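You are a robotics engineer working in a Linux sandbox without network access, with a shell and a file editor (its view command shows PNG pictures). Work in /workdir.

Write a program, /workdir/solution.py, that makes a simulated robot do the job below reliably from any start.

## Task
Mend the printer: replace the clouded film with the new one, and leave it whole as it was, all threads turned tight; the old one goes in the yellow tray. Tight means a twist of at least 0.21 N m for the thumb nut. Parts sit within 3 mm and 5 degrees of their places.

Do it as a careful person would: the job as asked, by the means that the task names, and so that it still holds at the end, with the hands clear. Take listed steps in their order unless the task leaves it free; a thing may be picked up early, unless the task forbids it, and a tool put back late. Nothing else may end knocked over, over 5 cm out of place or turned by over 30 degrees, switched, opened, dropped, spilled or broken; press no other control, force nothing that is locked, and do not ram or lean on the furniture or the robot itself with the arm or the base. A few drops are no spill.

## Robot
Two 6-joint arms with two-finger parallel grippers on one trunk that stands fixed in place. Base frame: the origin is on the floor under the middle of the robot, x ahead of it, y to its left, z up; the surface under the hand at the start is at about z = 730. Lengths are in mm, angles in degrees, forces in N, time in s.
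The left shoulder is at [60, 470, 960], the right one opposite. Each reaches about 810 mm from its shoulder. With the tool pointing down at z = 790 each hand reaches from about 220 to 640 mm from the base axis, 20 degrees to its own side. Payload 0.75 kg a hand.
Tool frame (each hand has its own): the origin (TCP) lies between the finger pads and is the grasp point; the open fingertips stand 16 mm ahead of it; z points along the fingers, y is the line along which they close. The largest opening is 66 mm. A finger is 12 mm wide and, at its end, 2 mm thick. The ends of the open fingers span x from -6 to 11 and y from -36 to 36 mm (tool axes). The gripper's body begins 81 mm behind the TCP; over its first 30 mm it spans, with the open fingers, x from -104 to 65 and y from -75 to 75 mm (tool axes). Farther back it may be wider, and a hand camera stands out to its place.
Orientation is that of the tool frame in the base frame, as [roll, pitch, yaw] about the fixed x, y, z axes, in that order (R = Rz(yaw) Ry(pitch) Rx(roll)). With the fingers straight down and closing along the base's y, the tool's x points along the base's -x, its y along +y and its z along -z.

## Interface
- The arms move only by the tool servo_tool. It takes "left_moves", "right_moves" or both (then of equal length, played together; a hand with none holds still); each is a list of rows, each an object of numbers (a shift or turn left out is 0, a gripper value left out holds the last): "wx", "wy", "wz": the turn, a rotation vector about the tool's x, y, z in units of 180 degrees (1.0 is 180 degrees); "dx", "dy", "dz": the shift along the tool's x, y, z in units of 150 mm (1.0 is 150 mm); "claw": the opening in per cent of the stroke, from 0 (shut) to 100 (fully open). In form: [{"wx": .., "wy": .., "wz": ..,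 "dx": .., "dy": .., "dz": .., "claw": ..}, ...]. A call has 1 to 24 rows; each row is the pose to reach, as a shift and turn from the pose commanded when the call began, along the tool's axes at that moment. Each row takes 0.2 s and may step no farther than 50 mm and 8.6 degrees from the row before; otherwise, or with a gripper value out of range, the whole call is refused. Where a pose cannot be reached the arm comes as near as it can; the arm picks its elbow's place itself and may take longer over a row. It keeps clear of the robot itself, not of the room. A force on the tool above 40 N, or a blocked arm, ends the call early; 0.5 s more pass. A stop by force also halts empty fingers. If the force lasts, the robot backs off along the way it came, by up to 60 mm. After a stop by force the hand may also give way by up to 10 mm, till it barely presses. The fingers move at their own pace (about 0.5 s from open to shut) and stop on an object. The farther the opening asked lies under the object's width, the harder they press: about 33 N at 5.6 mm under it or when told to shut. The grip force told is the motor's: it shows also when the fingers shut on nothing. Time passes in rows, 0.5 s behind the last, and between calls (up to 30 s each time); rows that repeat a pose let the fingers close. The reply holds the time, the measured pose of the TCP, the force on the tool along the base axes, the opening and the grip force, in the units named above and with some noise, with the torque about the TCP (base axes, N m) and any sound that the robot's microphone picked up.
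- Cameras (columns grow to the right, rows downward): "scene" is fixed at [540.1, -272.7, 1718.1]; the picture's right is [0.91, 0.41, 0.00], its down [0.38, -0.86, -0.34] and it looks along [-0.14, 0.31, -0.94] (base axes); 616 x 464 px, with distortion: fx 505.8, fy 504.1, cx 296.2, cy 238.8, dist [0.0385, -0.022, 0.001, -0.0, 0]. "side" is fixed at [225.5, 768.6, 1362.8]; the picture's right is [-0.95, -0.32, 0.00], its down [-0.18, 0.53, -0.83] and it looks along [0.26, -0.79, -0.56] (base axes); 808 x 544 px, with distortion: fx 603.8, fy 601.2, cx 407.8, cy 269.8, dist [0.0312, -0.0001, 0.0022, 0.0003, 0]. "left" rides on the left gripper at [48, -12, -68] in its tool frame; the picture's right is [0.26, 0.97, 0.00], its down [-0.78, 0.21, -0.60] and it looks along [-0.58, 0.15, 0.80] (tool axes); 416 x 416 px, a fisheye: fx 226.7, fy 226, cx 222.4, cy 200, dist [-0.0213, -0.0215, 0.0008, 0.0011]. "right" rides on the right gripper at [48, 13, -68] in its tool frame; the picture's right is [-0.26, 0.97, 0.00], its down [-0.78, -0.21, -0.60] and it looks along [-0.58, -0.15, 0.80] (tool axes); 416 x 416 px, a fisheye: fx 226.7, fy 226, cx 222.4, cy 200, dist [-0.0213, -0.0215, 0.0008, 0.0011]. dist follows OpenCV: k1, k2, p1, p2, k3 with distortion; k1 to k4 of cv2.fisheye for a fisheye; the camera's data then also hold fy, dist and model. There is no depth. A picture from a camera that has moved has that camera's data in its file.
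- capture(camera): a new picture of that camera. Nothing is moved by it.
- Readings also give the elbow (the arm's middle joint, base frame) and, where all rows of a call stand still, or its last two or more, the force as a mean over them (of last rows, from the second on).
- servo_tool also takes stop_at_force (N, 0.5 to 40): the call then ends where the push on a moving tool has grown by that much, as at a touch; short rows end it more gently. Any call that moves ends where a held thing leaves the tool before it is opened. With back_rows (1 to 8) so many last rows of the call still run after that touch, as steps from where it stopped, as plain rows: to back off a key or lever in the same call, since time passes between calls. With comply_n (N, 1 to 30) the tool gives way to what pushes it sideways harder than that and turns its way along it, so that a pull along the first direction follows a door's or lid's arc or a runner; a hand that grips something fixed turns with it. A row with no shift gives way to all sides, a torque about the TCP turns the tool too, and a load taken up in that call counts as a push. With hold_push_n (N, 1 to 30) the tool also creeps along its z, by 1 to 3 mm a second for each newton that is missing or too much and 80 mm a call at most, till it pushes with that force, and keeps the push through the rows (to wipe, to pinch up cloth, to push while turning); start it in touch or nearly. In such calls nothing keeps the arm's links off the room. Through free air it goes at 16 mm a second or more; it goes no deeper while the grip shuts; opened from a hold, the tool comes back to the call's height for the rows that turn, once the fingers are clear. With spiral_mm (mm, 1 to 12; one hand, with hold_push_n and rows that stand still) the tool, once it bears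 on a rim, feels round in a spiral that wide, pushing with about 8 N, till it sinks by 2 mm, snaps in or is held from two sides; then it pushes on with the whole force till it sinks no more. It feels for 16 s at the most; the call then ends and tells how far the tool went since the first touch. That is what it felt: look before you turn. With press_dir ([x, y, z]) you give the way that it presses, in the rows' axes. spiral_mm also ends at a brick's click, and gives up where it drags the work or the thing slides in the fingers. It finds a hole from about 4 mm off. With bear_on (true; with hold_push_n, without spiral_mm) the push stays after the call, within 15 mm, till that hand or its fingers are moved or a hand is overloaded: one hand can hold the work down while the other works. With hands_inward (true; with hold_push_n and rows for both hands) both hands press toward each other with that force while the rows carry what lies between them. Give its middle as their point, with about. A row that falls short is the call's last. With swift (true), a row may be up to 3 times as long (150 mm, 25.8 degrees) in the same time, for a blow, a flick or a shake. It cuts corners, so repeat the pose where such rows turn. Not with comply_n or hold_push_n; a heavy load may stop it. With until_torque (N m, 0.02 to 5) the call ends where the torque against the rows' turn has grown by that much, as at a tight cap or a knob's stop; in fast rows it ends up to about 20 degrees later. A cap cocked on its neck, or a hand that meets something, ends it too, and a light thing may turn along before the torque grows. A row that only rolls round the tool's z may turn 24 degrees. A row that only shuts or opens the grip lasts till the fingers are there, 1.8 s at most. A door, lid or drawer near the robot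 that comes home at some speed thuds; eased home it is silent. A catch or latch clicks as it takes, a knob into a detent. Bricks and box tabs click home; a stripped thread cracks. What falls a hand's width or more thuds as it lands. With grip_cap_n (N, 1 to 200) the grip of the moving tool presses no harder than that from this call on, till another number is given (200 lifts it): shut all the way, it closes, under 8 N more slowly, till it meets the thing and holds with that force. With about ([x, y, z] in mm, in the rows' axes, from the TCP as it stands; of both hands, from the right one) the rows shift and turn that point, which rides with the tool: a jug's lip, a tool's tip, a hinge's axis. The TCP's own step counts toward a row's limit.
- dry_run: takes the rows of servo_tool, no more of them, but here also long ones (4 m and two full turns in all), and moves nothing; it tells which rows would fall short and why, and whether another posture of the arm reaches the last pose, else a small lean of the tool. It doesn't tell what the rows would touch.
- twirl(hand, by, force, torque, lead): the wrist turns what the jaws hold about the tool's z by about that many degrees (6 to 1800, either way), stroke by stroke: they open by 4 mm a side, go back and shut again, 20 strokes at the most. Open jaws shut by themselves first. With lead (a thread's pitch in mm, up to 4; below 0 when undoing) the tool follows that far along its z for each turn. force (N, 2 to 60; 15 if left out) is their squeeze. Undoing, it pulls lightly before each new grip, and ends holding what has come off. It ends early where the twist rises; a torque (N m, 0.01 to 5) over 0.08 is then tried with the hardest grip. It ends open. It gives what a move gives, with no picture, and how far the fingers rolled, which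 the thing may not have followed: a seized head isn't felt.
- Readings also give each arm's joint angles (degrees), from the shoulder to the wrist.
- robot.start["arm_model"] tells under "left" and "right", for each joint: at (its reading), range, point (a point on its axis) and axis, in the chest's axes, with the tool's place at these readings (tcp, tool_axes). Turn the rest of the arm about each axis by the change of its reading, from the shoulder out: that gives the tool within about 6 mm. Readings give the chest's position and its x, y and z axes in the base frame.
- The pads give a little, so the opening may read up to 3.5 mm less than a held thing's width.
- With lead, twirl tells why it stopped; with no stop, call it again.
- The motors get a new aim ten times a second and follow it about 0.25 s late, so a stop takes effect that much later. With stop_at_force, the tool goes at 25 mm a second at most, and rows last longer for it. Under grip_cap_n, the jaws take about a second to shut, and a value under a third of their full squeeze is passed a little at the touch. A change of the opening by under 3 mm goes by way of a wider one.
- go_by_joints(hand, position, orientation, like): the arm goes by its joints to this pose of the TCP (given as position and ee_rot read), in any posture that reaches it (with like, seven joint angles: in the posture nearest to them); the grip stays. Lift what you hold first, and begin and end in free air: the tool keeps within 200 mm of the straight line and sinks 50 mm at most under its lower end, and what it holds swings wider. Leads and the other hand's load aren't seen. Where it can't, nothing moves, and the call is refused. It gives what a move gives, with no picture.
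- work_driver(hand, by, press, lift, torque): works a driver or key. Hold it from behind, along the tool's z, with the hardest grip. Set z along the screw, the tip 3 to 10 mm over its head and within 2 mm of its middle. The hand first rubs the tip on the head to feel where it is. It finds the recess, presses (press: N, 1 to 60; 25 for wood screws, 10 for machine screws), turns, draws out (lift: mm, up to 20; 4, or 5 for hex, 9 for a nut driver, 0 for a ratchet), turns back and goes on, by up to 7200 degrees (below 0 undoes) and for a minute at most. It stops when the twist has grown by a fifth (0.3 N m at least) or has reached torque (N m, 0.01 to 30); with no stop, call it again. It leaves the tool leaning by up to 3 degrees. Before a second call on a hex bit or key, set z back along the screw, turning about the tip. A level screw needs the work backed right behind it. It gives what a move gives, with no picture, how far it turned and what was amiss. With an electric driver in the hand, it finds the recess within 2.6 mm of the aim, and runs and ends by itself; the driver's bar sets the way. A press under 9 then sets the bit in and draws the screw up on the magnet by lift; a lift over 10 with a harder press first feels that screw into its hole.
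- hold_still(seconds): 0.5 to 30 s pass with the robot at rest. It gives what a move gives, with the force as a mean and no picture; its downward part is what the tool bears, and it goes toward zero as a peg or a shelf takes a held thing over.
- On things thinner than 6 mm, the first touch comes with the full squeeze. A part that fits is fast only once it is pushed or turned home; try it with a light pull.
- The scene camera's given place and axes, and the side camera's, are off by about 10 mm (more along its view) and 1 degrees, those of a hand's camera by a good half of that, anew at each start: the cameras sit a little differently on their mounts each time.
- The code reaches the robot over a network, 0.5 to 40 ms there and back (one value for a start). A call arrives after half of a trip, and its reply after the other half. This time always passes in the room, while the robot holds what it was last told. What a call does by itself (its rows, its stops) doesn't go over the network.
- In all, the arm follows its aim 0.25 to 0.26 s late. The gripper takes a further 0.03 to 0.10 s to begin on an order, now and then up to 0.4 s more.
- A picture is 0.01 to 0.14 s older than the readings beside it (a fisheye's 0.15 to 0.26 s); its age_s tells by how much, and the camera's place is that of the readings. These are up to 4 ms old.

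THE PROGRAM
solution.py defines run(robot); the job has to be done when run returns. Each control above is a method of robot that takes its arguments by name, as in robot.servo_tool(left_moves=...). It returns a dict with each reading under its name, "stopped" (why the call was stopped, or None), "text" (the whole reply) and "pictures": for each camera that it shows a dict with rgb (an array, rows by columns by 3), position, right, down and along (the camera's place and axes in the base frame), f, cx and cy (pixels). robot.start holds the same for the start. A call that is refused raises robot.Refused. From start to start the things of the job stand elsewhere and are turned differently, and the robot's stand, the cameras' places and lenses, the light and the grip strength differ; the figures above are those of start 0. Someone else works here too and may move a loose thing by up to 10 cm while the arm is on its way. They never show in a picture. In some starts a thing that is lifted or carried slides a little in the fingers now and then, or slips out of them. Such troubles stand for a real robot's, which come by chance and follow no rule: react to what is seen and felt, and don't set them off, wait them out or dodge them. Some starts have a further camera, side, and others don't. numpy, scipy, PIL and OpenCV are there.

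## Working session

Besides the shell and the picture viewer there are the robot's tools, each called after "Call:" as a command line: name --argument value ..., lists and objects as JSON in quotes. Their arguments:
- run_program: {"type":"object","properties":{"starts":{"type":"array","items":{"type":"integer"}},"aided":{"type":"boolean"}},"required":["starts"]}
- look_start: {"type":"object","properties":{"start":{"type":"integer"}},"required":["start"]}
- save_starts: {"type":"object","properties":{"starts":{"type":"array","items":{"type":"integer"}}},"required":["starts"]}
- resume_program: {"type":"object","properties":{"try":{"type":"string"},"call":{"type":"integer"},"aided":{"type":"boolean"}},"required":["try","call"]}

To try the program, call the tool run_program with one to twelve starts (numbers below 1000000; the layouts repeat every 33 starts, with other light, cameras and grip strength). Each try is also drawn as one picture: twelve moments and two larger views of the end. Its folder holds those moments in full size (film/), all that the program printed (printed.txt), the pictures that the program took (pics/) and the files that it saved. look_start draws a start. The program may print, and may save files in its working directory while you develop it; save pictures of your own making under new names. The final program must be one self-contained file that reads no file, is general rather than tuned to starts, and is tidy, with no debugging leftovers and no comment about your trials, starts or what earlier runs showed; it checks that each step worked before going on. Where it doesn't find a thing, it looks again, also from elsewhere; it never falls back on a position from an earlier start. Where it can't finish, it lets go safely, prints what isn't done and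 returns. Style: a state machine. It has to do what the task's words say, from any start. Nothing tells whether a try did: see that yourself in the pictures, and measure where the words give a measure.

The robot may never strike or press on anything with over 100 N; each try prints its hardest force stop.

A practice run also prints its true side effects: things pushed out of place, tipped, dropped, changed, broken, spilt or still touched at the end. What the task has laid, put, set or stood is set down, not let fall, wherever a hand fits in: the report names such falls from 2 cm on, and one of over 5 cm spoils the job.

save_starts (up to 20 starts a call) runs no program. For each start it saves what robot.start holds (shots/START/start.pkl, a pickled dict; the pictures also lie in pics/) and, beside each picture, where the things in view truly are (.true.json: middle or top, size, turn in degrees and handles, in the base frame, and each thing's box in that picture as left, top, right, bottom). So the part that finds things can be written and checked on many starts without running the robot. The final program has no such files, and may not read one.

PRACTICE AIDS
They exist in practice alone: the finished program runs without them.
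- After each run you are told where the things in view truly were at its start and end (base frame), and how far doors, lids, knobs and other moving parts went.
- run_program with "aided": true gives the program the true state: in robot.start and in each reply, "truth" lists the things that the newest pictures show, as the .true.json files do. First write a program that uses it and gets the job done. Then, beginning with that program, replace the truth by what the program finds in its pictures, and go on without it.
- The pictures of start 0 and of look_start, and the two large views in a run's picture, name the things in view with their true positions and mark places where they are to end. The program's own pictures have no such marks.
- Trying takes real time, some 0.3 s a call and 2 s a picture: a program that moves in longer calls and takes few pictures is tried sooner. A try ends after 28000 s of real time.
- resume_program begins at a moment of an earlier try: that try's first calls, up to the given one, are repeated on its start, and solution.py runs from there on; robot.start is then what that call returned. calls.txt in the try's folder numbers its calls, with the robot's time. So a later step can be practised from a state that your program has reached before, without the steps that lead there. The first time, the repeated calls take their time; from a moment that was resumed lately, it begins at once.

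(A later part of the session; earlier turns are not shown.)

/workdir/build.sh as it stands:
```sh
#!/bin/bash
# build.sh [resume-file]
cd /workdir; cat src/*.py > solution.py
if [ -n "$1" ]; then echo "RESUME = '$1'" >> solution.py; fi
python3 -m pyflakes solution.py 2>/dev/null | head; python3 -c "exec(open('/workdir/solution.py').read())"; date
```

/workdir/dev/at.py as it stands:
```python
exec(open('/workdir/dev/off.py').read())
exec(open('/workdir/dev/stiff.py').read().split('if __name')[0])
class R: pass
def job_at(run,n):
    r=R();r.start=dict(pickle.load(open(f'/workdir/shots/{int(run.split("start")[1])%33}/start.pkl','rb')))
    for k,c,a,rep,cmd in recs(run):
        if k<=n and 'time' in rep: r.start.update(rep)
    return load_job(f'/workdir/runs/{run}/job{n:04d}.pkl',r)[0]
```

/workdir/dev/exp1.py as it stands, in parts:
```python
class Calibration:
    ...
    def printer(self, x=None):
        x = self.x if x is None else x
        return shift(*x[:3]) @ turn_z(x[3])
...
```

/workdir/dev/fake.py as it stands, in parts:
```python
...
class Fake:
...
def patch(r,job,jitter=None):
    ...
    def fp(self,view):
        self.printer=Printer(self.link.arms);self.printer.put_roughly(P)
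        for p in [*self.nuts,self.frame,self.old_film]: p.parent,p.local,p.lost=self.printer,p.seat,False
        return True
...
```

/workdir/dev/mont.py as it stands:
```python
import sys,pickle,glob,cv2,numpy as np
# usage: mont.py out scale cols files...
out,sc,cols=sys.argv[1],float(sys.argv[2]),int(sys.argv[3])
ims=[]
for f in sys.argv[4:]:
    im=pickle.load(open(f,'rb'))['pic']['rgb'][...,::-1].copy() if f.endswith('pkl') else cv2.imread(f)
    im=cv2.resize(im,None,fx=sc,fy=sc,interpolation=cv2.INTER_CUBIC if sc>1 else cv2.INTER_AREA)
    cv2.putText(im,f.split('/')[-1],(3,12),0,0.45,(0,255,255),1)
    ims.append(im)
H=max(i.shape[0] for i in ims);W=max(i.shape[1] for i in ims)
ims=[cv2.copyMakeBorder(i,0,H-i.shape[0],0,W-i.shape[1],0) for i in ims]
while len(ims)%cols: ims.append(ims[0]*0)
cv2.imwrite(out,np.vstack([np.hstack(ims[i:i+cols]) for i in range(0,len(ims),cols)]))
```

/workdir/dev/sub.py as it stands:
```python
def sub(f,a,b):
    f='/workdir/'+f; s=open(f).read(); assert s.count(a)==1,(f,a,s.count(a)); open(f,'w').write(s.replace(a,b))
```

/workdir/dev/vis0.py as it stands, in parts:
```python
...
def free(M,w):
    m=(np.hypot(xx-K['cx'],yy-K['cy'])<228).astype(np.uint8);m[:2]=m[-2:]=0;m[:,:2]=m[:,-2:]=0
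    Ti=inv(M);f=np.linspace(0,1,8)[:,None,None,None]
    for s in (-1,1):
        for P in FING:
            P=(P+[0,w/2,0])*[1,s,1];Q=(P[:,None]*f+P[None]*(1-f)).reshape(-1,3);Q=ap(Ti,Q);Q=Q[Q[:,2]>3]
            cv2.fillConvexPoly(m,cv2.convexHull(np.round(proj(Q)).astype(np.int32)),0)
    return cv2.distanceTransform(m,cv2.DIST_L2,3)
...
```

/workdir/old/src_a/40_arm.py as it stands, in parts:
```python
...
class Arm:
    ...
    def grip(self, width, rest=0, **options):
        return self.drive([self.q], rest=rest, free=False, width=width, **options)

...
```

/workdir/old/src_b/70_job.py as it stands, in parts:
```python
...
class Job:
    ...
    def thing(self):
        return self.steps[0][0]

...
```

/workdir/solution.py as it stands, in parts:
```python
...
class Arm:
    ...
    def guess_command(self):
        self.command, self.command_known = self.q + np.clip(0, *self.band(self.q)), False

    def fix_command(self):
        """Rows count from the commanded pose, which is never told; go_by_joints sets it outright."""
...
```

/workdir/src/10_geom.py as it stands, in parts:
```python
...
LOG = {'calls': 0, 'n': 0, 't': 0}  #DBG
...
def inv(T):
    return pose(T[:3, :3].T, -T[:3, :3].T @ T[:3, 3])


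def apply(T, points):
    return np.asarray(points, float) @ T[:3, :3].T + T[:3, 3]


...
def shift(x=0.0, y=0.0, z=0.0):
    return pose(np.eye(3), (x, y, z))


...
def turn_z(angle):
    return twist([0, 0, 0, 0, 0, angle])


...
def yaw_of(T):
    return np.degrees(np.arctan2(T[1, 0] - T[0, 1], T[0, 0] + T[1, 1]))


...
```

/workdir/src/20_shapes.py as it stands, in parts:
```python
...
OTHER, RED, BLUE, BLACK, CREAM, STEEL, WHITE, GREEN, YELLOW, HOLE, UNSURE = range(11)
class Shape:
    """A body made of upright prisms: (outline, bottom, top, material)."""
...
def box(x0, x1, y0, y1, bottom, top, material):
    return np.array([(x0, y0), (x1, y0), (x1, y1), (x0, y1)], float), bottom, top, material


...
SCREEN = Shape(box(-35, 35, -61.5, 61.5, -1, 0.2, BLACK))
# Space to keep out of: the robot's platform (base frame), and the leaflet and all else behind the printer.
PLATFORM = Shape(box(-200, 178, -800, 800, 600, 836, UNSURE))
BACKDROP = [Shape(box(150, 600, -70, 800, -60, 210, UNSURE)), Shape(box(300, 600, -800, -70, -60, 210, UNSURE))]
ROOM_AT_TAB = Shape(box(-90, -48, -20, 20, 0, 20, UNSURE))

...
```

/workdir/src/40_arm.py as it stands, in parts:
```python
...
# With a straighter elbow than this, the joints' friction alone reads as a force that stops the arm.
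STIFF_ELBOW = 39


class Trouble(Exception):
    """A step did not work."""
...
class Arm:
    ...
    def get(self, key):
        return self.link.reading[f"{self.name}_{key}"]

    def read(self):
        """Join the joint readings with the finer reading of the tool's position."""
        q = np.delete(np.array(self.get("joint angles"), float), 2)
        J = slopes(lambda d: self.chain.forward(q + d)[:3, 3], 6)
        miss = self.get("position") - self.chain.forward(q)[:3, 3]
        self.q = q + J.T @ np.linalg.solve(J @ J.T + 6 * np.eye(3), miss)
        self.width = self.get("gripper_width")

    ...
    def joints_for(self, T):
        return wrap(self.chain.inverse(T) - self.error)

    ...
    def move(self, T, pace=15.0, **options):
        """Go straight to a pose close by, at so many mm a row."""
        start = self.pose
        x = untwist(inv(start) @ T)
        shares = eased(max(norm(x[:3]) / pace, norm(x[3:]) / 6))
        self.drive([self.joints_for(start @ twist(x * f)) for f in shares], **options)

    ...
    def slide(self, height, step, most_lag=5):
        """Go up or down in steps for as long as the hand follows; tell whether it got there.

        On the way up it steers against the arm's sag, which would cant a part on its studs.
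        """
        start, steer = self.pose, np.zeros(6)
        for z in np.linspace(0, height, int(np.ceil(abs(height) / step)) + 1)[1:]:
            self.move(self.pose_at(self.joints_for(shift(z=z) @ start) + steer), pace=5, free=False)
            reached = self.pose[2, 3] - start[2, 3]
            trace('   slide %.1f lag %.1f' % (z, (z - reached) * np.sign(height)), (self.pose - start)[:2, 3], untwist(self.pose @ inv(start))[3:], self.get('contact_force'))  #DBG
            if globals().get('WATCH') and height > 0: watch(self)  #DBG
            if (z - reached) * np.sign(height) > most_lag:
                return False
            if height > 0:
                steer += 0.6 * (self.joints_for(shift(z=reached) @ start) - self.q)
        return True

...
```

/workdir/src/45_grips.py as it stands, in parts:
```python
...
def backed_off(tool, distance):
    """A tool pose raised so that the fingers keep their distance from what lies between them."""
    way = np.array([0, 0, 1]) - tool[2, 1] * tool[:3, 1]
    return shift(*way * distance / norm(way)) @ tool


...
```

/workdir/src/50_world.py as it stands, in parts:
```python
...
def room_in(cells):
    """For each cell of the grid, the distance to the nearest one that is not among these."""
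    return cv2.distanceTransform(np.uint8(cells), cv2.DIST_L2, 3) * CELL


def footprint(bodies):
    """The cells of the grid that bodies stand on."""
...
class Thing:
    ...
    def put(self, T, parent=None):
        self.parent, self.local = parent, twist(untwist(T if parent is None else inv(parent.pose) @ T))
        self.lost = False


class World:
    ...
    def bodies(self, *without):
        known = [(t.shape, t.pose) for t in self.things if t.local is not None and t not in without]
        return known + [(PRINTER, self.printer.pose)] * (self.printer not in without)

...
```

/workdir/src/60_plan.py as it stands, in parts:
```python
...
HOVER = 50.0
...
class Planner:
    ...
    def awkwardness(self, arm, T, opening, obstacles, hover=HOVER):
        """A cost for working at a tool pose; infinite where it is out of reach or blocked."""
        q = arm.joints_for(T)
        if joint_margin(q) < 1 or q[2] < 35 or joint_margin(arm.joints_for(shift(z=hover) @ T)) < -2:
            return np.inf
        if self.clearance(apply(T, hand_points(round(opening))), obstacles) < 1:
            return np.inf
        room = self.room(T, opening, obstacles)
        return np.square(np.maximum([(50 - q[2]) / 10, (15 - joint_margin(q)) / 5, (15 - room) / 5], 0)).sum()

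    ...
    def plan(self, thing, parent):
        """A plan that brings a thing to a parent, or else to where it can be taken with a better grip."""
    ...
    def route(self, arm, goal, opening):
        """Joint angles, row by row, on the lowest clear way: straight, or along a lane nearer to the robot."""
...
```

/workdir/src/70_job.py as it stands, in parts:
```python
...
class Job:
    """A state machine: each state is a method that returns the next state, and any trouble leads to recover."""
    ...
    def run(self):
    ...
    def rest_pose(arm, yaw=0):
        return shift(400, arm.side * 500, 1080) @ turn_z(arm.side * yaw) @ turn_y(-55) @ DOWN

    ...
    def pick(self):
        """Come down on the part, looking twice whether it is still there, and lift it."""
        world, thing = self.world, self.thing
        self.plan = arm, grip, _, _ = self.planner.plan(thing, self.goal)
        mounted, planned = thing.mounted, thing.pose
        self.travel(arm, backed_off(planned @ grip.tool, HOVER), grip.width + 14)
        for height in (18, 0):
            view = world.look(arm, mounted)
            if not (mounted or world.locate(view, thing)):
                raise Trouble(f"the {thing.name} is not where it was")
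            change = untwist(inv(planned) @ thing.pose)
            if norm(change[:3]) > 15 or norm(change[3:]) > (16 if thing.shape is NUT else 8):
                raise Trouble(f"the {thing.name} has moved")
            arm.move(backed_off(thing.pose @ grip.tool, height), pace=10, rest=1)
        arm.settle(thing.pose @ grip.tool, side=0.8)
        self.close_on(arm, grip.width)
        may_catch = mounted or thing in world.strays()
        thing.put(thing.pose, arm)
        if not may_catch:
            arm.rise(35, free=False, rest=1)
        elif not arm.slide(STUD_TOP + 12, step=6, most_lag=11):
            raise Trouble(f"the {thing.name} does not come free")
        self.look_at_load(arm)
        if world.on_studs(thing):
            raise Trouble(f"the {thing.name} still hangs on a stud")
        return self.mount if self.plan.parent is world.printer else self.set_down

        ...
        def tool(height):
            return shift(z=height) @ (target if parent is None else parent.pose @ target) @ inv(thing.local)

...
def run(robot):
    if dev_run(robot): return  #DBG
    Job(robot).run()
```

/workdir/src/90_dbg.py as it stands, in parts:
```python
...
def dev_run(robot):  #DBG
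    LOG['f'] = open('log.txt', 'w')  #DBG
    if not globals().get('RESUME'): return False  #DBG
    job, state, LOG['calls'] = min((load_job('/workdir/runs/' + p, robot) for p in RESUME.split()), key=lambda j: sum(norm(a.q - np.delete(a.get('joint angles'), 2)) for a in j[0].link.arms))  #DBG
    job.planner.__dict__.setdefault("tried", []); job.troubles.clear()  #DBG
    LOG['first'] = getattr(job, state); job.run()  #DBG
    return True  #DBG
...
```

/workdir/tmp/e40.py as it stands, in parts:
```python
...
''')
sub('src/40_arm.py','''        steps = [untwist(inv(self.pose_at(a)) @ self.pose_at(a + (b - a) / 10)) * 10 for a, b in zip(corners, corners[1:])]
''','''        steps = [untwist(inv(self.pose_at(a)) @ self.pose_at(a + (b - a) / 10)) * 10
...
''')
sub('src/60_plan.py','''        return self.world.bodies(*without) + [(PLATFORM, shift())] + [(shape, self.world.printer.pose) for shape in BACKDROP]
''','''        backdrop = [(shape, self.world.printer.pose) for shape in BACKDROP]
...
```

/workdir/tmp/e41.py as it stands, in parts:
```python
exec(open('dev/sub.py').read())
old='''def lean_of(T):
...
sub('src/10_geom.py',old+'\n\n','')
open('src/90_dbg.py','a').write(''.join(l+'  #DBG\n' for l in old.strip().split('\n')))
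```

View /workdir/tmp/m.png

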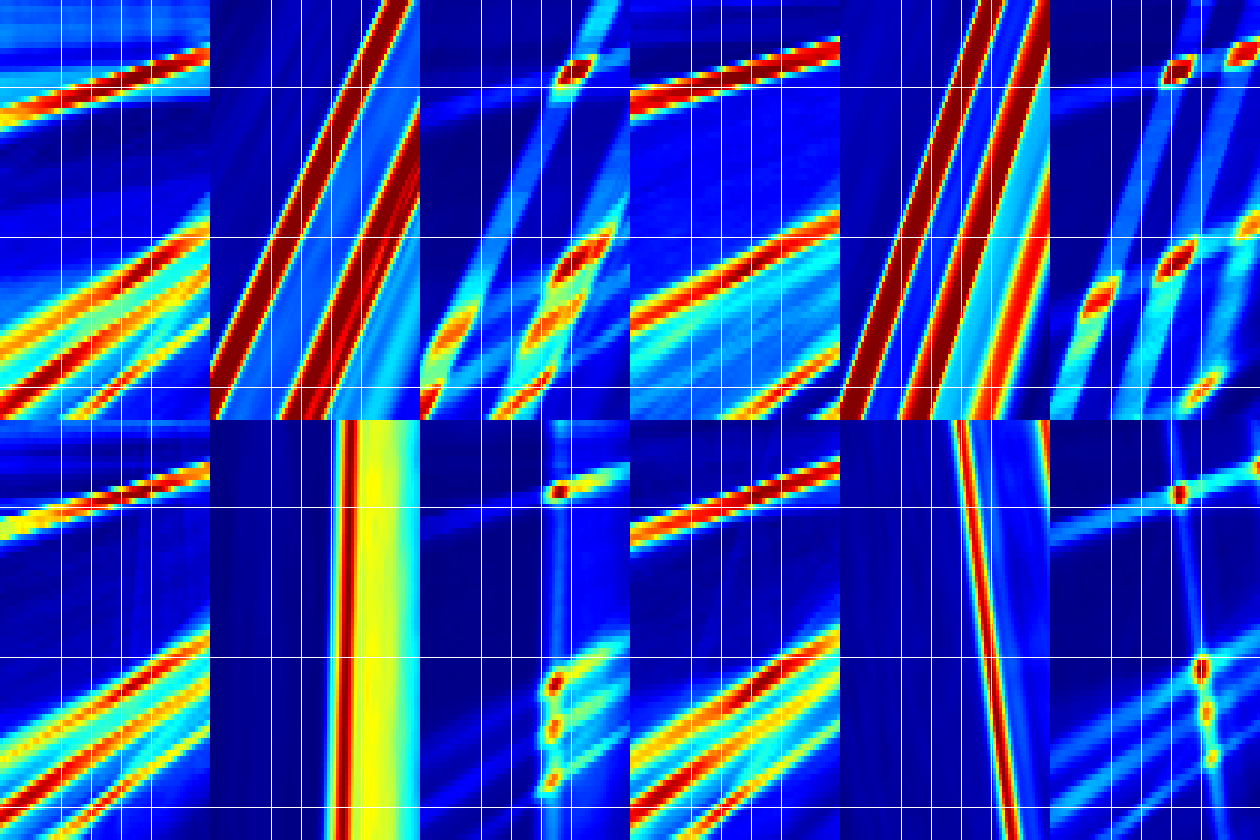

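```bash
cd /workdir && cat dev/mc.py dev/why.py; grep -h "has moved\|not where it was" -B3 runs/0[23]*/log.txt | grep "search" | grep -v scene | cut -c1-120 | head -40
```

```text
# mc.py seed count: offline jobs in which loose things get shifted before they are picked
exec(open('/workdir/dev/fake.py').read().split("if __name__")[0])
import io,contextlib
pick0=Job.pick
def one(seed,verbose=False):
    global trace
    rng=np.random.default_rng(seed);r=Fake(seed%33);job=Job(r);patch(r,job);out=[];moved={};w=job.world
    if not verbose: trace=lambda *a: out.append(a)
    def pick(self):
        th=self.thing if self.thing.parent is None else w.tray if self.thing is w.old_film else None
        if th is not None and th.name not in moved:
            for _ in range(100):
                a=rng.uniform(0,6.3);d=rng.uniform(40,100);T=shift(d*np.cos(a),d*np.sin(a))@th.pose
                fp=footprint([(th.shape,T)]);free=room_in(~footprint(w.bodies(th)+[(PLATFORM,shift())]+[(s,w.printer.pose) for s in BACKDROP]))
                if free[fp].min()>8: th.put(T);moved[th.name]=(inv(w.printer.pose)@T)[:2,3].round(),round(yaw_of(T));break
        return pick0(self)
    Job.pick=pick
    s=io.StringIO()
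    if verbose: job.run()
    else:
        with contextlib.redirect_stdout(s): job.run()
    L=s.getvalue().split('\n')
    if not L[0].startswith('The new'): print(seed,w.printer.x[:2],L[0],moved.get(job.thing.name),'FAILED' if 'not mended' in s.getvalue() else '',flush=True)
    return job
if __name__=='__main__':
    for seed in range(int(sys.argv[1]),int(sys.argv[1])+int(sys.argv[2])): one(seed)
    print('done')
exec(open('/workdir/dev/at.py').read())
j=job_at(sys.argv[1],int(sys.argv[2]));p=j.planner;w=j.world;th=j.thing;T=th.pose
print(th.name,T[:3,3],lean_of(T),yaw_of(T),w.table)
obs=p.obstacles(th)+[(th.shape,T)]
names={id(globals()[n]):n for n in 'NUT FRAME OLD_FILM NEW_FILM TRAY PRINTER PLATFORM'.split()}
print(len(p.holds(th,T)),'holds')
for g in th.grips[:int(sys.argv[3]) if len(sys.argv)>3 else 99]:
    A=T@g.tool;pts=apply(A,hand_points(round(g.width+14)))
    d=min([(s.distance(B,pts),names.get(id(s),'back')) for s,B in obs]+[(pts[:,2].min()-w.table,'table')])
    if d[0]>-8: print(round(yaw_of(g.tool@DOWN)),round(np.degrees(np.arcsin(-g.tool[2,0]))),'%.1f %s'%d,[(round(joint_margin(a.joints_for(A))),round(a.joints_for(A)[2])) for a in p.arms])
[532 800s]   search right new film q 0.95 160 [427.9   27.99 789.54] 0 err [-5.1  2.1 -0.4] -0 tilt 0
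[496 726s]   search left left thumb nut NOT FOUND
[510 745s]   search left left thumb nut NOT FOUND
[265 442s]   search right frame q 0.66 169 [ 277.54 -197.15  728.61] 1 err [ 4.3 -0.1 -1.4] 0 tilt 0
[401 596s]   search left left thumb nut NOT FOUND
[175 285s]   search right frame NOT FOUND
[253 387s]   search right frame NOT FOUND
[432 643s]   search left left thumb nut q 1.00 62 [327.47  26.06 729.2 ] 122 err [ 7.3 -1.9 -0.8] -1 tilt 0
[205 328s]   search left clouded film q 0.76 236 [426.25 191.58 742.97] 78 err [ 5.3 -6.2 -9.2] -0 tilt 9
[207 333s]   search left clouded film q 0.89 311 [425.34 191.26 748.18] 77 err [ 4.2 -5.4 -3.1] -1 tilt 9
[225 355s]   search right frame q 0.80 231 [ 260.09 -144.87  729.19] 29 tilt 0 
[256 405s]   search right right thumb nut q 0.99 66 [ 358.86 -193.62  725.85] 180 tilt 1 
[258 407s]   search right right thumb nut q 1.00 86 [ 314.43 -234.27  725.02] -180 tilt 1 
[369 570s]   search left frame q 0.67 154 [293.14 120.76 730.27] 0 tilt 1 err [7.3 0.7 0.3] 0 tilt 0
[371 573s]   search left frame NOT FOUND
[383 615s]   search left frame q 0.60 143 [292.67 119.32 730.56] 0 tilt 0 err [ 6.7 -0.6  0.6] 0 tilt 0
[385 618s]   search left frame NOT FOUND
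[987 1374s]   search left frame q 0.64 163 [291.51 119.1  729.51] 0 tilt 0 err [ 8.6  0.2 -0.5] 0 tilt 0
[989 1377s]   search left frame NOT FOUND
[1167 1654s]   search right frame q 0.54 137 [293.99 -44.23 730.31] 0 tilt 0 err [5.  1.7 0.3] 0 tilt 0
[1169 1657s]   search right frame NOT FOUND
[1181 1702s]   search right frame q 0.54 133 [293.24 -44.46 729.95] 0 tilt 0 err [ 4.3  1.5 -0.1] 0 tilt 0
[1183 1704s]   search right frame NOT FOUND
[273 410s]   search right right thumb nut q 0.59 35 [ 224.54 -363.03  733.31] 103 tilt 45 err [-11.5  -4.2  -2.6] 14 til
[275 413s]   search right right thumb nut q 0.54 40 [ 225.24 -364.22  732.83] 96 tilt 45 err [-11.3  -4.7  -3.1] 7 tilt 
[282 422s]   search right right thumb nut q 0.57 34 [ 224.21 -362.49  732.39] 81 tilt 45 err [-11.6  -4.   -3.6] -8 tilt
[284 425s]   search right right thumb nut q 0.52 38 [ 223.87 -361.83  732.8 ] 75 tilt 45 err [-11.8  -3.6  -3.2] -14 til
[512 769s]   search left left thumb nut NOT FOUND
[525 791s]   search left left thumb nut NOT FOUND
[543 828s]   search left left thumb nut NOT FOUND
[556 851s]   search left left thumb nut NOT FOUND
[569 874s]   search left left thumb nut NOT FOUND
[582 897s]   search left left thumb nut q 0.64 42 [345.16  -0.69 726.8 ] 102 tilt 0 err [ 7.1 -1.6 -7.2] 11 tilt 90
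[584 900s]   search left left thumb nut NOT FOUND
[602 937s]   search left left thumb nut NOT FOUND
[83 136s]   search left left thumb nut q 1.00 11 [412.26 155.07 727.49] 118 tilt 0 err [-6.7  3.1 -2.5] 7 tilt 0
[95 158s]   search left left thumb nut q 1.00 15 [412.47 154.47 727.52] 117 tilt 0 err [-6.5  2.5 -2.5] 6 tilt 0
[158 276s]   search left right thumb nut q 1.00 48 [412.84 154.56 728.06] 120 tilt 0 err [-6.1  2.6 -1.9] 9 tilt 0
[170 303s]   search left right thumb nut q 0.84 38 [412.65 154.47 728.04] 118 tilt 0 err [-6.3  2.5 -2. ] 7 tilt 0
[177 319s]   search left right thumb nut q 1.00 47 [412.53 153.99 727.22] 117 tilt 1 err [-6.4  2.1 -2.8] 6 tilt 0
```

```bash
cd /workdir && export OMP_NUM_THREADS=1 OPENBLAS_NUM_THREADS=1 && python3 - <<'EOF'
exec(open('dev/sub.py').read())
sub('dev/mc.py',"w.bodies(th)+[(PLATFORM,shift())]+[","w.bodies(th)+[")
sub('dev/mc.py',"if free[fp].min()>8:","if fp.any() and free[fp].min()>5 and apply(T,th.shape.points)[:,0].min()>w.printer.x[0]-240:")
EOF
(timeout 560 python3 dev/mc.py 0 80 > tmp/mc_a.txt &) ; sleep 5; python3 - <<'EOF'
exec(open('dev/sub.py').read())
sub('src/20_shapes.py',"PLATFORM = Shape(box(-200, 178, -800, 800, 600, 836, UNSURE))","PLATFORM = Shape(box(-200, 178, -800, 800, 770, 836, UNSURE))")
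sub('src/60_plan.py',"(50 - q[2]) / 10","(60 - q[2]) / 12")
EOF
timeout 550 python3 dev/mc.py 0 80 > tmp/mc_b.txt; cat tmp/mc_a.txt; echo; cat tmp/mc_b.txt; python3 dev/mont.py tmp/m.png 0.7 3 shots/{10,0,9,24,7,1}/pics/000_scene.png
```

```text
Traceback (most recent call last):
  File "/workdir/dev/mc.py", line 26, in <module>
    for seed in range(int(sys.argv[1]),int(sys.argv[1])+int(sys.argv[2])): one(seed)
                                                                           ~~~^^^^^^
  File "/workdir/dev/mc.py", line 21, in one
    with contextlib.redirect_stdout(s): job.run()
                                        ~~~~~~~^^
  File "/workdir/src/70_job.py", line 31, in run
    state = state()
  File "/workdir/src/70_job.py", line 168, in find
    guesses = [thing.pose] if world.search(world.overview(), thing) else []
                              ~~~~~~~~~~~~^^^^^^^^^^^^^^^^^^^^^^^^^
  File "/workdir/src/50_world.py", line 256, in search
    slack = 5 if tumbled else 1 if view.fisheye else 0.1
                                   ^^^^^^^^^^^^
AttributeError: 'NoneType' object has no attribute 'fisheye'
```

View /workdir/tmp/m.png

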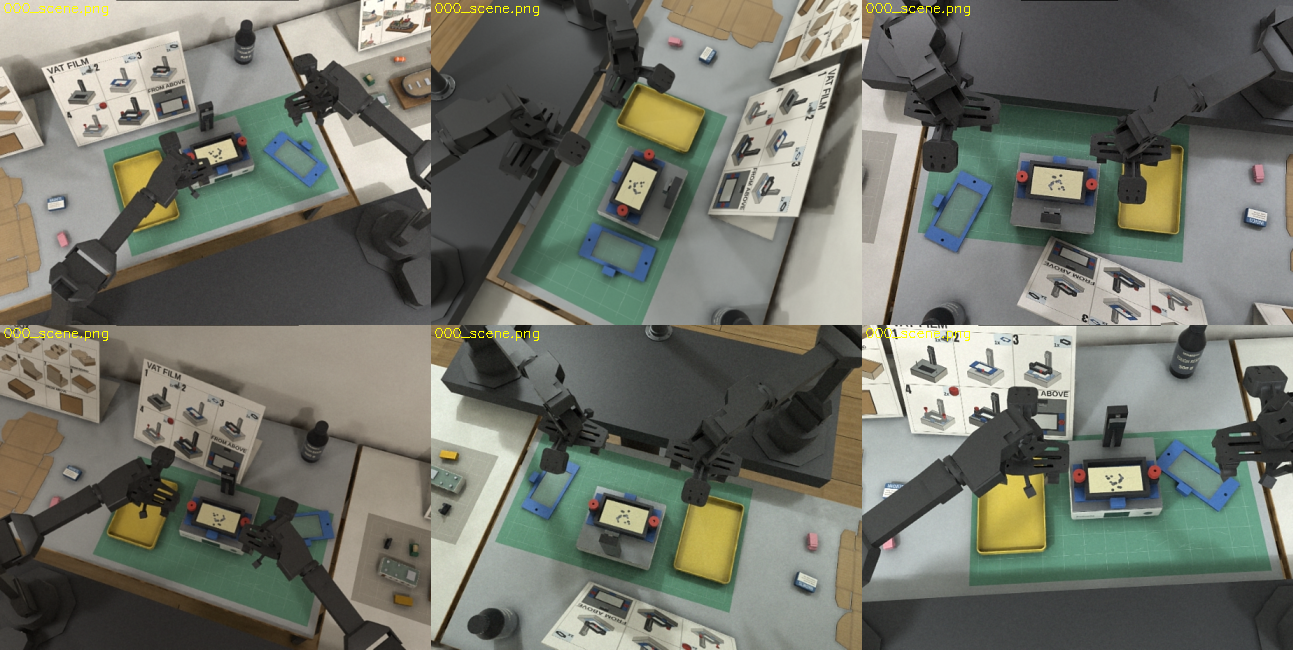

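```bash
cd /workdir && export OMP_NUM_THREADS=1 OPENBLAS_NUM_THREADS=1 && cat > dev/mc2.py <<'EOF'
# mc2.py samples layouts...: at each pick of a loose thing, how many random 10 cm moves leave it without a grip
exec(open('/workdir/dev/fake.py').read().split("if __name__")[0])
import io,contextlib
pick0=Job.pick
def one(i,n):
    global trace
    rng=np.random.default_rng(i);r=Fake(i);job=Job(r);patch(r,job);w=job.world;p=job.planner
    trace=lambda *a: None
    def pick(self):
        th=self.thing
        if th.parent is None:
            T0=th.pose;bad=[];k=0;tried=list(p.tried)
            free=room_in(~footprint(w.bodies(th)+[(s,w.printer.pose) for s in BACKDROP]))
            while k<n:
                a=rng.uniform(0,6.3);d=rng.uniform(30,100);T=shift(d*np.cos(a),d*np.sin(a))@T0@turn_z(rng.uniform(-20,20))
                fp=footprint([(th.shape,T)])
                if not(fp.any() and free[fp].min()>5 and apply(T,th.shape.points)[:,0].min()>w.printer.x[0]-235): continue
                k+=1;th.put(T);p.tried=list(tried)
                try:
                    pl=p.plan(th,self.goal)
                    if pl.parent is None: bad.append('re')
                    keep=pl.arm.q;pl.arm.q=pl.arm.joints_for(job.rest_pose(pl.arm))
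                    try: p.route(pl.arm,backed_off(T@pl.grip.tool,HOVER),pl.grip.width+14)
                    finally: pl.arm.q=keep
                except Trouble as e: bad.append((str(e)[-22:-18] if 'clear' in str(e) else '',*(inv(w.printer.pose)@T)[:2,3].round().astype(int).tolist(),round(yaw_of(T)),'gap',int(free[fp].min())))
            th.put(T0);p.tried=tried
            print(i,w.printer.x[:2],th.name,(inv(w.printer.pose)@T0)[:2,3].round(),'regrips',bad.count('re'),[b for b in bad if b!='re'],file=sys.stderr,flush=True)
        return pick0(self)
    Job.pick=pick
    with contextlib.redirect_stdout(io.StringIO()) as s: job.run()
    if not s.getvalue().startswith('The new'): print(s.getvalue())
for i in sys.argv[2:]: one(int(i),int(sys.argv[1]))
EOF
(timeout 500 python3 dev/mc2.py 30 9 18 10 > tmp/a.txt 2>&1 &); timeout 500 python3 dev/mc2.py 30 15 0 7 24 > tmp/b.txt 2>&1; sleep 5; cat tmp/a.txt tmp/b.txt
```

```text
9 [383. -75.] new film [  93. -252.] regrips 0 []
9 [383. -75.] frame [-116. -225.] regrips 0 []
9 [383. -75.] right thumb nut [-134.  -75.] regrips 12 [('', -218, -44, 130, 'gap', 126)]
9 [383. -75.] left thumb nut [-116.  120.] regrips 12 []
18 [383.  75.] new film [  17. -206.] regrips 3 []
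18 [383.  75.] new film [  37. -240.] regrips 6 []
18 [383.  75.] frame [-143. -240.] regrips 0 []
18 [383.  75.] right thumb nut [ -62. -270.] regrips 0 []
18 [383.  75.] left thumb nut [-116.  120.] regrips 9 []
10 [483. -75.] new film [ -76. -253.] regrips 0 []
10 [483. -75.] frame [-162.  -30.] regrips 0 []
10 [483. -75.] right thumb nut [  63. -195.] regrips 5 []
15 [383. -25.] new film [ -82. -295.] regrips 0 []
15 [383. -25.] frame [  73. -230.] regrips 0 []
15 [383. -25.] right thumb nut [-107. -140.] regrips 10 []
15 [383. -25.] left thumb nut [-116.  115.] regrips 5 []
0 [433. -25.] new film [  25. -179.] regrips 0 []
0 [433. -25.] frame [-166. -140.] regrips 0 []
0 [433. -25.] right thumb nut [-157.   10.] regrips 3 []
0 [433. -25.] left thumb nut [-148.  115.] regrips 3 []
7 [433.  75.] new film [ -48. -255.] regrips 0 []
7 [433.  75.] frame [-175.  -15.] regrips 1 []
7 [433.  75.] right thumb nut [  14. -165.] regrips 0 []
7 [433.  75.] left thumb nut [-121.  120.] regrips 1 []
24 [483.  75.] new film [  81. -259.] regrips 4 []
24 [483.  75.] frame [-162.   15.] regrips 0 []
24 [483.  75.] right thumb nut [ -45. -165.] regrips 0 []
24 [483.  75.] left thumb nut [-198.  165.] regrips 0 []
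```

```bash
cd /workdir && export OMP_NUM_THREADS=1 OPENBLAS_NUM_THREADS=1 && cat tmp/a.txt | tail -3; python3 - <<'EOF'
exec(open('dev/sub.py').read())
sub('src/45_grips.py','''    """A tool pose raised so that the fingers keep their distance from what lies between them."""
    way = np.array([0, 0, 1]) - tool[2, 1] * tool[:3, 1]
''','''    """A tool pose raised in the plane of the pads; close to the platform, it is also drawn away from that."""
    way = np.array([float(tool[0, 3] < PLATFORM_EDGE + 40), 0, 1])
    way -= (way @ tool[:3, 1]) * tool[:3, 1]
''')
sub('src/20_shapes.py','''# Space to keep out of: the robot's platform (base frame), and the leaflet and all else behind the printer.
PLATFORM = Shape(box(-200, 178, -800, 800, 770, 836, UNSURE))
''','''# Space to keep out of: the robot's platform (base frame), and the leaflet and all else behind the printer.
PLATFORM_EDGE = 178.0
PLATFORM = Shape(box(-200, PLATFORM_EDGE, -800, 800, 770, 836, UNSURE))
''')
sub('src/70_job.py','''        thing.put(thing.pose, arm)
        if not may_catch:
''','''        thing.put(thing.pose, arm)
        under_platform = PLATFORM_EDGE + 12 - apply(thing.pose, thing.shape.points)[:, 0].min()
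        if under_platform > 0:
            arm.move(shift(under_platform, 0, 7) @ arm.pose, pace=10, free=False)
        if not may_catch:
''')
sub('src/40_arm.py','''        """Go up or down in steps for as long as the hand follows; tell whether it got there.
''','''        """Go up or down in steps for as long as the hand follows and nothing bears it; tell whether it got there.
''')
sub('src/40_arm.py','''            if (z - reached) * np.sign(height) > most_lag:
                return False
''','''            if (z - reached) * np.sign(height) > most_lag or (height < 0 and self.get("contact_force")[2] > BEARING):
                return False
''')
sub('src/40_arm.py','''STIFF_ELBOW = 39
''','''STIFF_ELBOW = 39
# An upward force on the tool (N) that is more than the joints' friction can account for.
BEARING = 18
''')
sub('src/90_dbg.py',"    LOG['first'] = getattr(job, state); job.run()  #DBG","    state = globals().get('PATCH', lambda j: None)(job) or state  #DBG\n    LOG['first'] = getattr(job, state); job.run()  #DBG")
EOF
cat > dev/bear.py <<'EOF'
import re,glob,numpy as np
free=[];last=[];prev=[]
for f in sorted(glob.glob('/workdir/runs/0[234]*/log.txt')):
    t=open(f).read()
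    for seg in t.split('STATE ')[1:]:
        if not seg.startswith(('set_down','lower')): continue
        for blk in re.findall(r'(?:\[.*\]    slide -.*\n)+',seg):
            L=[(float(a),float(b)) for a,b in re.findall(r'lag (\S+) .*, (\S+)\]\n',blk)]
            if len(L)>1 and max(z for l,z in L[:-1])>14: print(f.split('/')[-2],seg.split(' cpu')[0],L)
EOF
python3 dev/bear.py | wc -l; python3 dev/bear.py | awk 'NR%3==0' | cut -c1-200
```

```text
10 [483. -75.] frame [-162.  -30.] regrips 0 []
10 [483. -75.] right thumb nut [  63. -195.] regrips 5 []
10 [483. -75.] left thumb nut [-117.  120.] regrips 1 []
38
021_start112 set_down frame [(-1.5, 5.2), (-1.6, 4.7), (1.1, 15.4), (5.1, 28.6)]
021_start99 set_down left thumb nut [(-0.4, 4.1), (-0.1, 3.8), (0.3, 4.5), (4.9, 14.1), (10.2, 17.8)]
022_start139 set_down clouded film [(-2.3, 4.3), (-1.0, 6.3), (3.4, 14.4), (8.0, 22.0)]
022_start146 set_down frame [(-0.4, 5.4), (-1.1, 5.1), (0.4, 7.9), (4.7, 23.6), (9.4, 33.6)]
023_start191 set_down frame [(-0.6, 5.1), (-0.7, 4.0), (0.5, 10.4), (5.0, 25.8), (9.3, 36.4)]
023_start197 set_down frame [(-1.4, 6.8), (-1.6, 7.8), (1.9, 20.9), (6.4, 30.1)]
029_start607 set_down frame [(-0.6, 4.6), (-1.1, 4.5), (1.5, 16.6), (5.9, 29.7)]
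030_start201 set_down frame [(-1.6, 5.7), (-1.6, 6.1), (1.8, 22.1), (6.3, 38.9)]
031_start205 set_down frame [(-1.4, 4.5), (-1.7, 4.0), (1.3, 16.0), (6.0, 25.8)]
032_start210 set_down frame [(-1.2, 5.0), (-1.7, 6.5), (2.2, 16.8), (6.8, 31.4)]
039_start215 set_down clouded film [(0.3, 4.9), (-0.1, 5.3), (0.1, 4.5), (4.8, 16.5), (9.3, 23.8)]
039_start218 set_down right thumb nut [(1.2, 6.3), (0.2, 5.4), (3.6, 14.6), (8.2, 23.8)]
```

```bash
cd /workdir && export OMP_NUM_THREADS=1 OPENBLAS_NUM_THREADS=1 && (python3 dev/fake.py $(seq 0 16) > tmp/a.txt 2>&1 &); python3 dev/fake.py $(seq 17 32) > tmp/b.txt 2>&1; sleep 12; cat tmp/a.txt tmp/b.txt | grep -v "^The new" | sed "s/[',]//g" | cut -c1-190; ./build.sh 041_start702/job0199.pkl; cat >> solution.py <<'EOF'
def PATCH(job):
    w=job.world
    for t in (w.new_film,w.frame,w.nuts[1]): t.parent,t.local,t.lost=w.printer,t.seat,False
    w.nuts[1].undone=10;w.nuts[1].local=w.nuts[1].seat.copy();w.nuts[1].fast=False
    for a in job.link.arms: a.read();a.guess_command();a.fix_command()
    job.resting={job.link.arms[1]};job.arm=job.link.arms[0];job.thing=w.nuts[0];job.plan=None
    return 'recover'
EOF
ls runs/041_start702/job*|tail -2
```

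```text
0 [433. -25.] sim 444 cpu 9 [(l 0 336) (r 0 336)] [(l -15 0 -148 115 90) (r 75 0 -157 10 120) (r -90 -10 -166 -140 180) (l -90 10) (r -90 0) (r -90 -10)] 790d 790d 890d 890dd 870dd 850d 790d
1 [ 433. -125.] sim 436 cpu 8 [(r 0 336) (r 0 336)] [(r 75 0 -130 110 120) (r 75 0 131 -250 90) (r -90 0 -157 -115 180) (l 90 -40) (r -90 0) (r -90 0)] 790d 790dd 890d 950 890dd 870d 790dd 7
2 [383. -75.] sim 440 cpu 7 [(l 0 336) (r 0 336)] [(l -15 0 -116 120 0) (r 75 0 -143 -60 120) (r 90 0 -125 -210 180) (l 90 -20) (r 90 0) (r 90 0)] 790d 790d 890dd 890dd 890dd 870d 790d 790d
3 [383. -25.] sim 438 cpu 8 [(l 0 336) (r 0 336)] [(l -15 0 -116 115 0) (r 75 0 -71 -275 90) (r -90 0 -134 -125 180) (l -90 0) (r 90 0) (r -90 0)] 790d 790d 890dd 890dd 870d 890dd 790d 790d
4 [433.  25.] sim 445 cpu 8 [(l 0 336) (r 0 336)] [(l -15 0 -157 80 90) (r 75 0 -157 -10 120) (r 90 10 -139 -160 30) (l -90 0) (r 90 10) (r 90 10)] 790d 790d 870 890dd 890dd 850d 790d 790d
5 [383.  25.] sim 429 cpu 7 [(l 0 336) (r 0 336)] [(l -15 0 -116 125 0) (r 75 0 -143 -70 120) (r 90 0 55 -235 -30) (l -90 0) (r 180 10) (r 90 0)] 790d 790d 890dd 890dd 890 870dd 790d 790d
6 [ 383. -125.] sim 422 cpu 5 [(r 0 336) (r 0 336)] [(r 75 0 -125 110 120) (r 75 0 -143 -55 120) (r -90 0 109 -235 0) (l -90 30) (r -90 -10) (r -90 0)] 790d 790d 890dd 910dd 890 870dd 790d 7
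7 [433.  75.] sim 559 cpu 8 [(l 0 336) (r 20 144)] [(l -15 0 -121 120 30) (r -15 20 14 -165 90) (l 90 0 -175 -15 180) (l -90 0) (r -90 -20) (l 90 0)] 790d 790dd 890d 890dd 890dd 870 790dd 79
8 [433.  25.] sim 457 cpu 6 [(l 0 336) (r 0 336)] [(l -15 0 -157 80 90) (r 75 0 68 -190 90) (r 90 10 -175 -85 180) (l -90 0) (r -90 -10) (r 90 10)] 790d 810dd 910d 890dd 870dd 910d 810dd 790
9 [383. -75.] sim 437 cpu 6 [(l 0 336) (r 0 336)] [(l -15 0 -116 120 0) (r 75 0 -134 -75 120) (r 90 0 -116 -225 180) (l 90 -20) (r 90 0) (r 90 0)] 790d 790d 890dd 890dd 870dd 870d 790d 790d
10 [483. -75.] sim 547 cpu 4 [(l 30 120) (r 0 336)] [(l -75 30 -117 120 60) (r 75 0 63 -195 90) (r 90 0 -162 -30 0) (l -90 30) (r -90 0) (r 90 0)] 790d 790dd 870 910dd 870d 790d 790dd 790d
11 [433.  25.] sim 439 cpu 9 [(l 0 336) (r 0 336)] [(l -15 0 -157 80 90) (r 75 0 -67 -190 120) (r 90 10 -148 -100 30) (l -90 0) (r -90 -10) (r 90 10)] 790d 790dd 870 890dd 890dd 830d 790dd 7
12 [433. -25.] sim 429 cpu 9 [(l 0 336) (r 0 336)] [(l -15 0 -148 115 90) (r 75 0 -22 -155 30) (r 90 0 -139 -155 30) (l -90 10) (r 90 0) (r 90 0)] 790d 810dd 870 890dd 890dd 830d 810dd 790d
13 [ 433. -125.] sim 427 cpu 7 [(r 0 336) (r 0 336)] [(r 75 0 -130 110 120) (r 75 0 -130 -100 120) (r -90 0 -76 -235 -30) (l 90 -40) (r 90 0) (r -90 0)] 790d 790d 870 950 870dd 870 790d 790d
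14 [433. -25.] sim 429 cpu 9 [(l 0 336) (r 0 336)] [(l -15 0 -148 115 90) (r 75 0 86 -185 90) (r 90 0 -139 -140 30) (l -90 10) (r 90 0) (r 90 0)] 790d 810dd 870 890dd 870dd 830d 790dd 790d
15 [383. -25.] sim 437 cpu 6 [(l 0 336) (r 0 336)] [(l -15 0 -116 115 0) (r 75 0 -107 -140 120) (r -90 0 73 -230 30) (l -90 0) (r 90 0) (r -90 0)] 790d 790d 890dd 890dd 890dd 870dd 790d 790d
16 [433. -75.] sim 553 cpu 5 [(l 20 144) (r 0 336)] [(l -105 20 -130 90 90) (r 75 0 41 -195 90) (r -90 0 -157 -120 180) (l 90 -20) (r 90 0) (r -90 0)] 790d 790dd 890d 890dd 890dd 870d 790dd 
17 [383.  25.] sim 430 cpu 7 [(l 0 336) (r 0 336)] [(l -15 0 -116 125 0) (r 75 0 -143 -55 120) (r 90 0 73 -280 -60) (l -90 0) (r -90 0) (r 90 0)] 790d 790d 890dd 890dd 890d 870dd 790d 790d
18 [383.  75.] sim 464 cpu 10 [(l 0 336) (r 0 336)] [(l -15 0 -116 120 0) (r 75 0 -62 -270 120) (r 90 10 -143 -240 180) (l -90 0) (r 90 -10 37 -240 180) (r -90 -10)] 790d 790d 910d 890dd 850
19 [383. -25.] sim 434 cpu 8 [(l 0 336) (r 0 336)] [(l -15 0 -116 115 0) (r 75 0 -134 -80 120) (r -90 0 109 -215 0) (l -90 0) (r 90 0) (r -90 0)] 790d 790d 890dd 890dd 890d 870dd 790d 790d
20 [433. -25.] sim 440 cpu 8 [(l 0 336) (r 0 336)] [(l -15 0 -148 115 90) (r 75 0 -67 -260 90) (r -90 -10 -157 -140 180) (l -90 10) (r 90 0) (r -90 -10)] 790d 790d 890d 890dd 870dd 850d 790d
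21 [433.  25.] sim 444 cpu 8 [(l 0 336) (r 0 336)] [(l -15 0 -157 80 90) (r 75 0 -157 -25 120) (r 90 10 -130 -175 30) (l -90 0) (r -90 -10) (r 90 10)] 790d 790d 870 890dd 890d 850d 790d 790d
22 [383. -75.] sim 445 cpu 6 [(l 0 336) (r 0 336)] [(l -15 0 -116 120 0) (r 75 0 1 -165 30) (r 90 0 -116 -225 180) (l 90 -20) (r 90 0) (r 90 0)] 790d 810dd 890dd 890dd 890dd 870d 810dd 790d
23 [383. -25.] sim 429 cpu 5 [(l 0 336) (r 0 336)] [(l -15 0 -116 115 0) (r 75 0 -134 -95 120) (r -90 0 -71 -230 0) (l -90 0) (r 90 0) (r -90 0)] 790d 790d 870 890dd 890dd 870 790d 790d
24 [483.  75.] sim 569 cpu 7 [(l 0 336) (r 30 120)] [(l -15 0 -198 165 120) (r -15 30 -45 -165 90) (l -90 0 -162 15 0) (l -90 0) (r -90 -30) (l -90 0)] 790d 790dd 890 890dd 890dd 790d 790dd 
25 [383.  25.] sim 444 cpu 8 [(l 0 336) (r 0 336)] [(l -15 0 -116 125 0) (r 75 0 28 -160 30) (r -90 -10 -134 -130 180) (l -90 0) (r 90 0) (r -90 -10)] 790d 830dd 890d 890dd 870dd 890d 830dd 
26 [433. -75.] sim 544 cpu 7 [(l 20 144) (r 0 336)] [(l -105 20 -130 90 90) (r 75 0 -139 -75 120) (r -90 0 -121 -225 0) (l 90 -20) (r 90 0) (r -90 0)] 790d 790d 870 890dd 870dd 830d 790d 790
27 [483. -75.] sim 548 cpu 7 [(l 30 120) (r 0 336)] [(l -165 30 -117 120 150) (r 75 0 -135 -180 120) (r 90 0 -162 -30 0) (l -90 30) (r 180 10) (r 90 0)] 790d 790d 870 910dd 890dd 790d 790d 7
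28 [383. -75.] sim 437 cpu 6 [(l 0 336) (r 0 336)] [(l -15 0 -116 120 0) (r 75 0 -143 -60 120) (r 90 0 -116 -210 180) (l 90 -20) (r 90 0) (r 90 0)] 790d 790d 890dd 890dd 890dd 870d 790d 790d
29 [433.  75.] sim 559 cpu 8 [(l 0 336) (r 20 144)] [(l -15 0 -121 120 30) (r -15 20 41 -165 90) (l 90 0 -175 -15 180) (l -90 0) (r -90 -20) (l 90 0)] 790d 790dd 890d 890dd 890 870 790dd 790
30 [383.  75.] sim 453 cpu 9 [(l 0 336) (r 0 336)] [(l -15 0 -116 120 0) (r 75 0 109 -195 90) (l -90 -10 -143 -120 180) (l -90 0) (r 90 20) (l -90 -10)] 790d 810dd 910d 890dd 910dd 910d 790d
31 [383.  25.] sim 434 cpu 6 [(l 0 336) (r 0 336)] [(l -15 0 -116 125 0) (r 75 0 -125 -100 120) (r 90 0 208 -235 0) (l -90 0) (r -90 0) (r 90 0)] 790d 790d 890dd 890dd 890d 870dd 790d 790d
32 [433. -75.] sim 548 cpu 7 [(l 10 132) (r 0 336)] [(l -105 10 -130 90 90) (r 75 0 5 -195 90) (r -90 0 -157 -120 180) (l 90 -20) (r 90 0) (r -90 0)] 790d 790dd 890d 890dd 870dd 870d 790dd 7
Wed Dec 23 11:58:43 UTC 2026
runs/041_start702/job0190.pkl
runs/041_start702/job0199.pkl
```

Call:
resume_program --try "runs/040_start702" --call 390 --aided true

```text
start 702: the program ran to its end; ended at 819 s after 182 calls; force stops 2, the hardest at 40 N; side effects: none; picture: runs/042_start702/film.png
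truly, at the start (base frame, mm): new film middle [473.0, -336.0, 740.0], turned -20.0 degrees; vat frame middle [383.0, -75.0, 809.0], turned -90.0 degrees; thumb nut middle [383.0, 11.0, 832.0], turned -90.0 degrees; thumb nut middle [383.0, -161.0, 832.0], turned -90.0 degrees; clouded film middle [373.0, -75.0, 800.0], turned -90.0 degrees; yellow tray top [355.0, 175.0, 734.0], turned -90.0 degrees; small printer middle [405.0, -75.0, 837.0], turned -90.0 degrees; yellow tray middle [355.0, 175.0, 742.0], turned -90.0 degrees; vat film leaflet middle [666.0, 99.0, 863.0], turned -106.0 degrees; sealed resin bottle middle [740.0, -300.0, 822.0], turned -98.0 degrees; towing bollard middle [495.0, -605.0, 743.0], turned -98.0 degrees
truly, at the end (base frame, mm): new film middle [373.0, -73.0, 800.0], turned -90.0 degrees; vat frame middle [383.0, -73.0, 809.0], turned -90.0 degrees; thumb nut middle [382.0, 12.0, 832.0], turned -153.0 degrees; thumb nut middle [383.0, -160.0, 832.0], turned 45.0 degrees; clouded film middle [358.0, 180.0, 744.0], turned 0.0 degrees; yellow tray top [355.0, 177.0, 734.0], turned -89.0 degrees; magnet tin middle [405.0, 460.0, 738.0], turned -98.0 degrees; brown parts box right back ear middle [417.0, 566.0, 731.0], turned to 0.0 degrees (shut 90.0, open 0.0); brown parts box right side middle [333.0, 566.0, 731.0], turned to 0.0 degrees (shut 90.0, open 0.0); printed van middle [285.0, 465.0, 739.0], turned 10.0 degrees; deckhouse middle [410.0, -648.0, 747.0], turned -95.0 degrees; towing bollard middle [495.0, -605.0, 743.0], turned -98.0 degrees; brown parts box right lid wing middle [499.0, 577.0, 731.0], turned to 0.0 degrees (shut 90.0, open 0.0); brown parts box right front ear middle [247.0, 566.0, 731.0], turned to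 -0.0 degrees (shut 90.0, open 0.0); brown parts box back wall middle [418.0, 670.0, 731.0], turned to -0.0 degrees (shut 90.0, open 0.0); ballast block middle [330.0, -675.0, 739.0], turned -82.0 degrees
truly, parts that move: brown parts box right back ear turns from 90 (shut) to 0 (open) degrees: 0 at the start, 0 to 0 on the way, 0 at the end; brown parts box right side turns from 90 (shut) to 0 (open) degrees: 0 at the start, 0 to 0 on the way, 0 at the end; brown parts box right lid wing turns from 90 (shut) to 0 (open) degrees: 0 at the start, 0 to 0 on the way, 0 at the end; brown parts box right front ear turns from 90 (shut) to 0 (open) degrees: -0 at the start, -0 to -0 on the way, -0 at the end; brown parts box back wall turns from 90 (shut) to 0 (open) degrees: -0 at the start, -0 to -0 on the way, -0 at the end; brown parts box lid turns from 90 (shut) to 0 (open) degrees: -0 at the start, -0 to -0 on the way, -0 at the end
pick: the left thumb nut has moved
screw_on: stopped in row 7 (left hand): the force on the tool passed its limit at 40 N (the readings are from after the stop); the commanded pose is now the measured one
The new film is in, both thumb nuts are tight, and the clouded film lies in the tray.
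```

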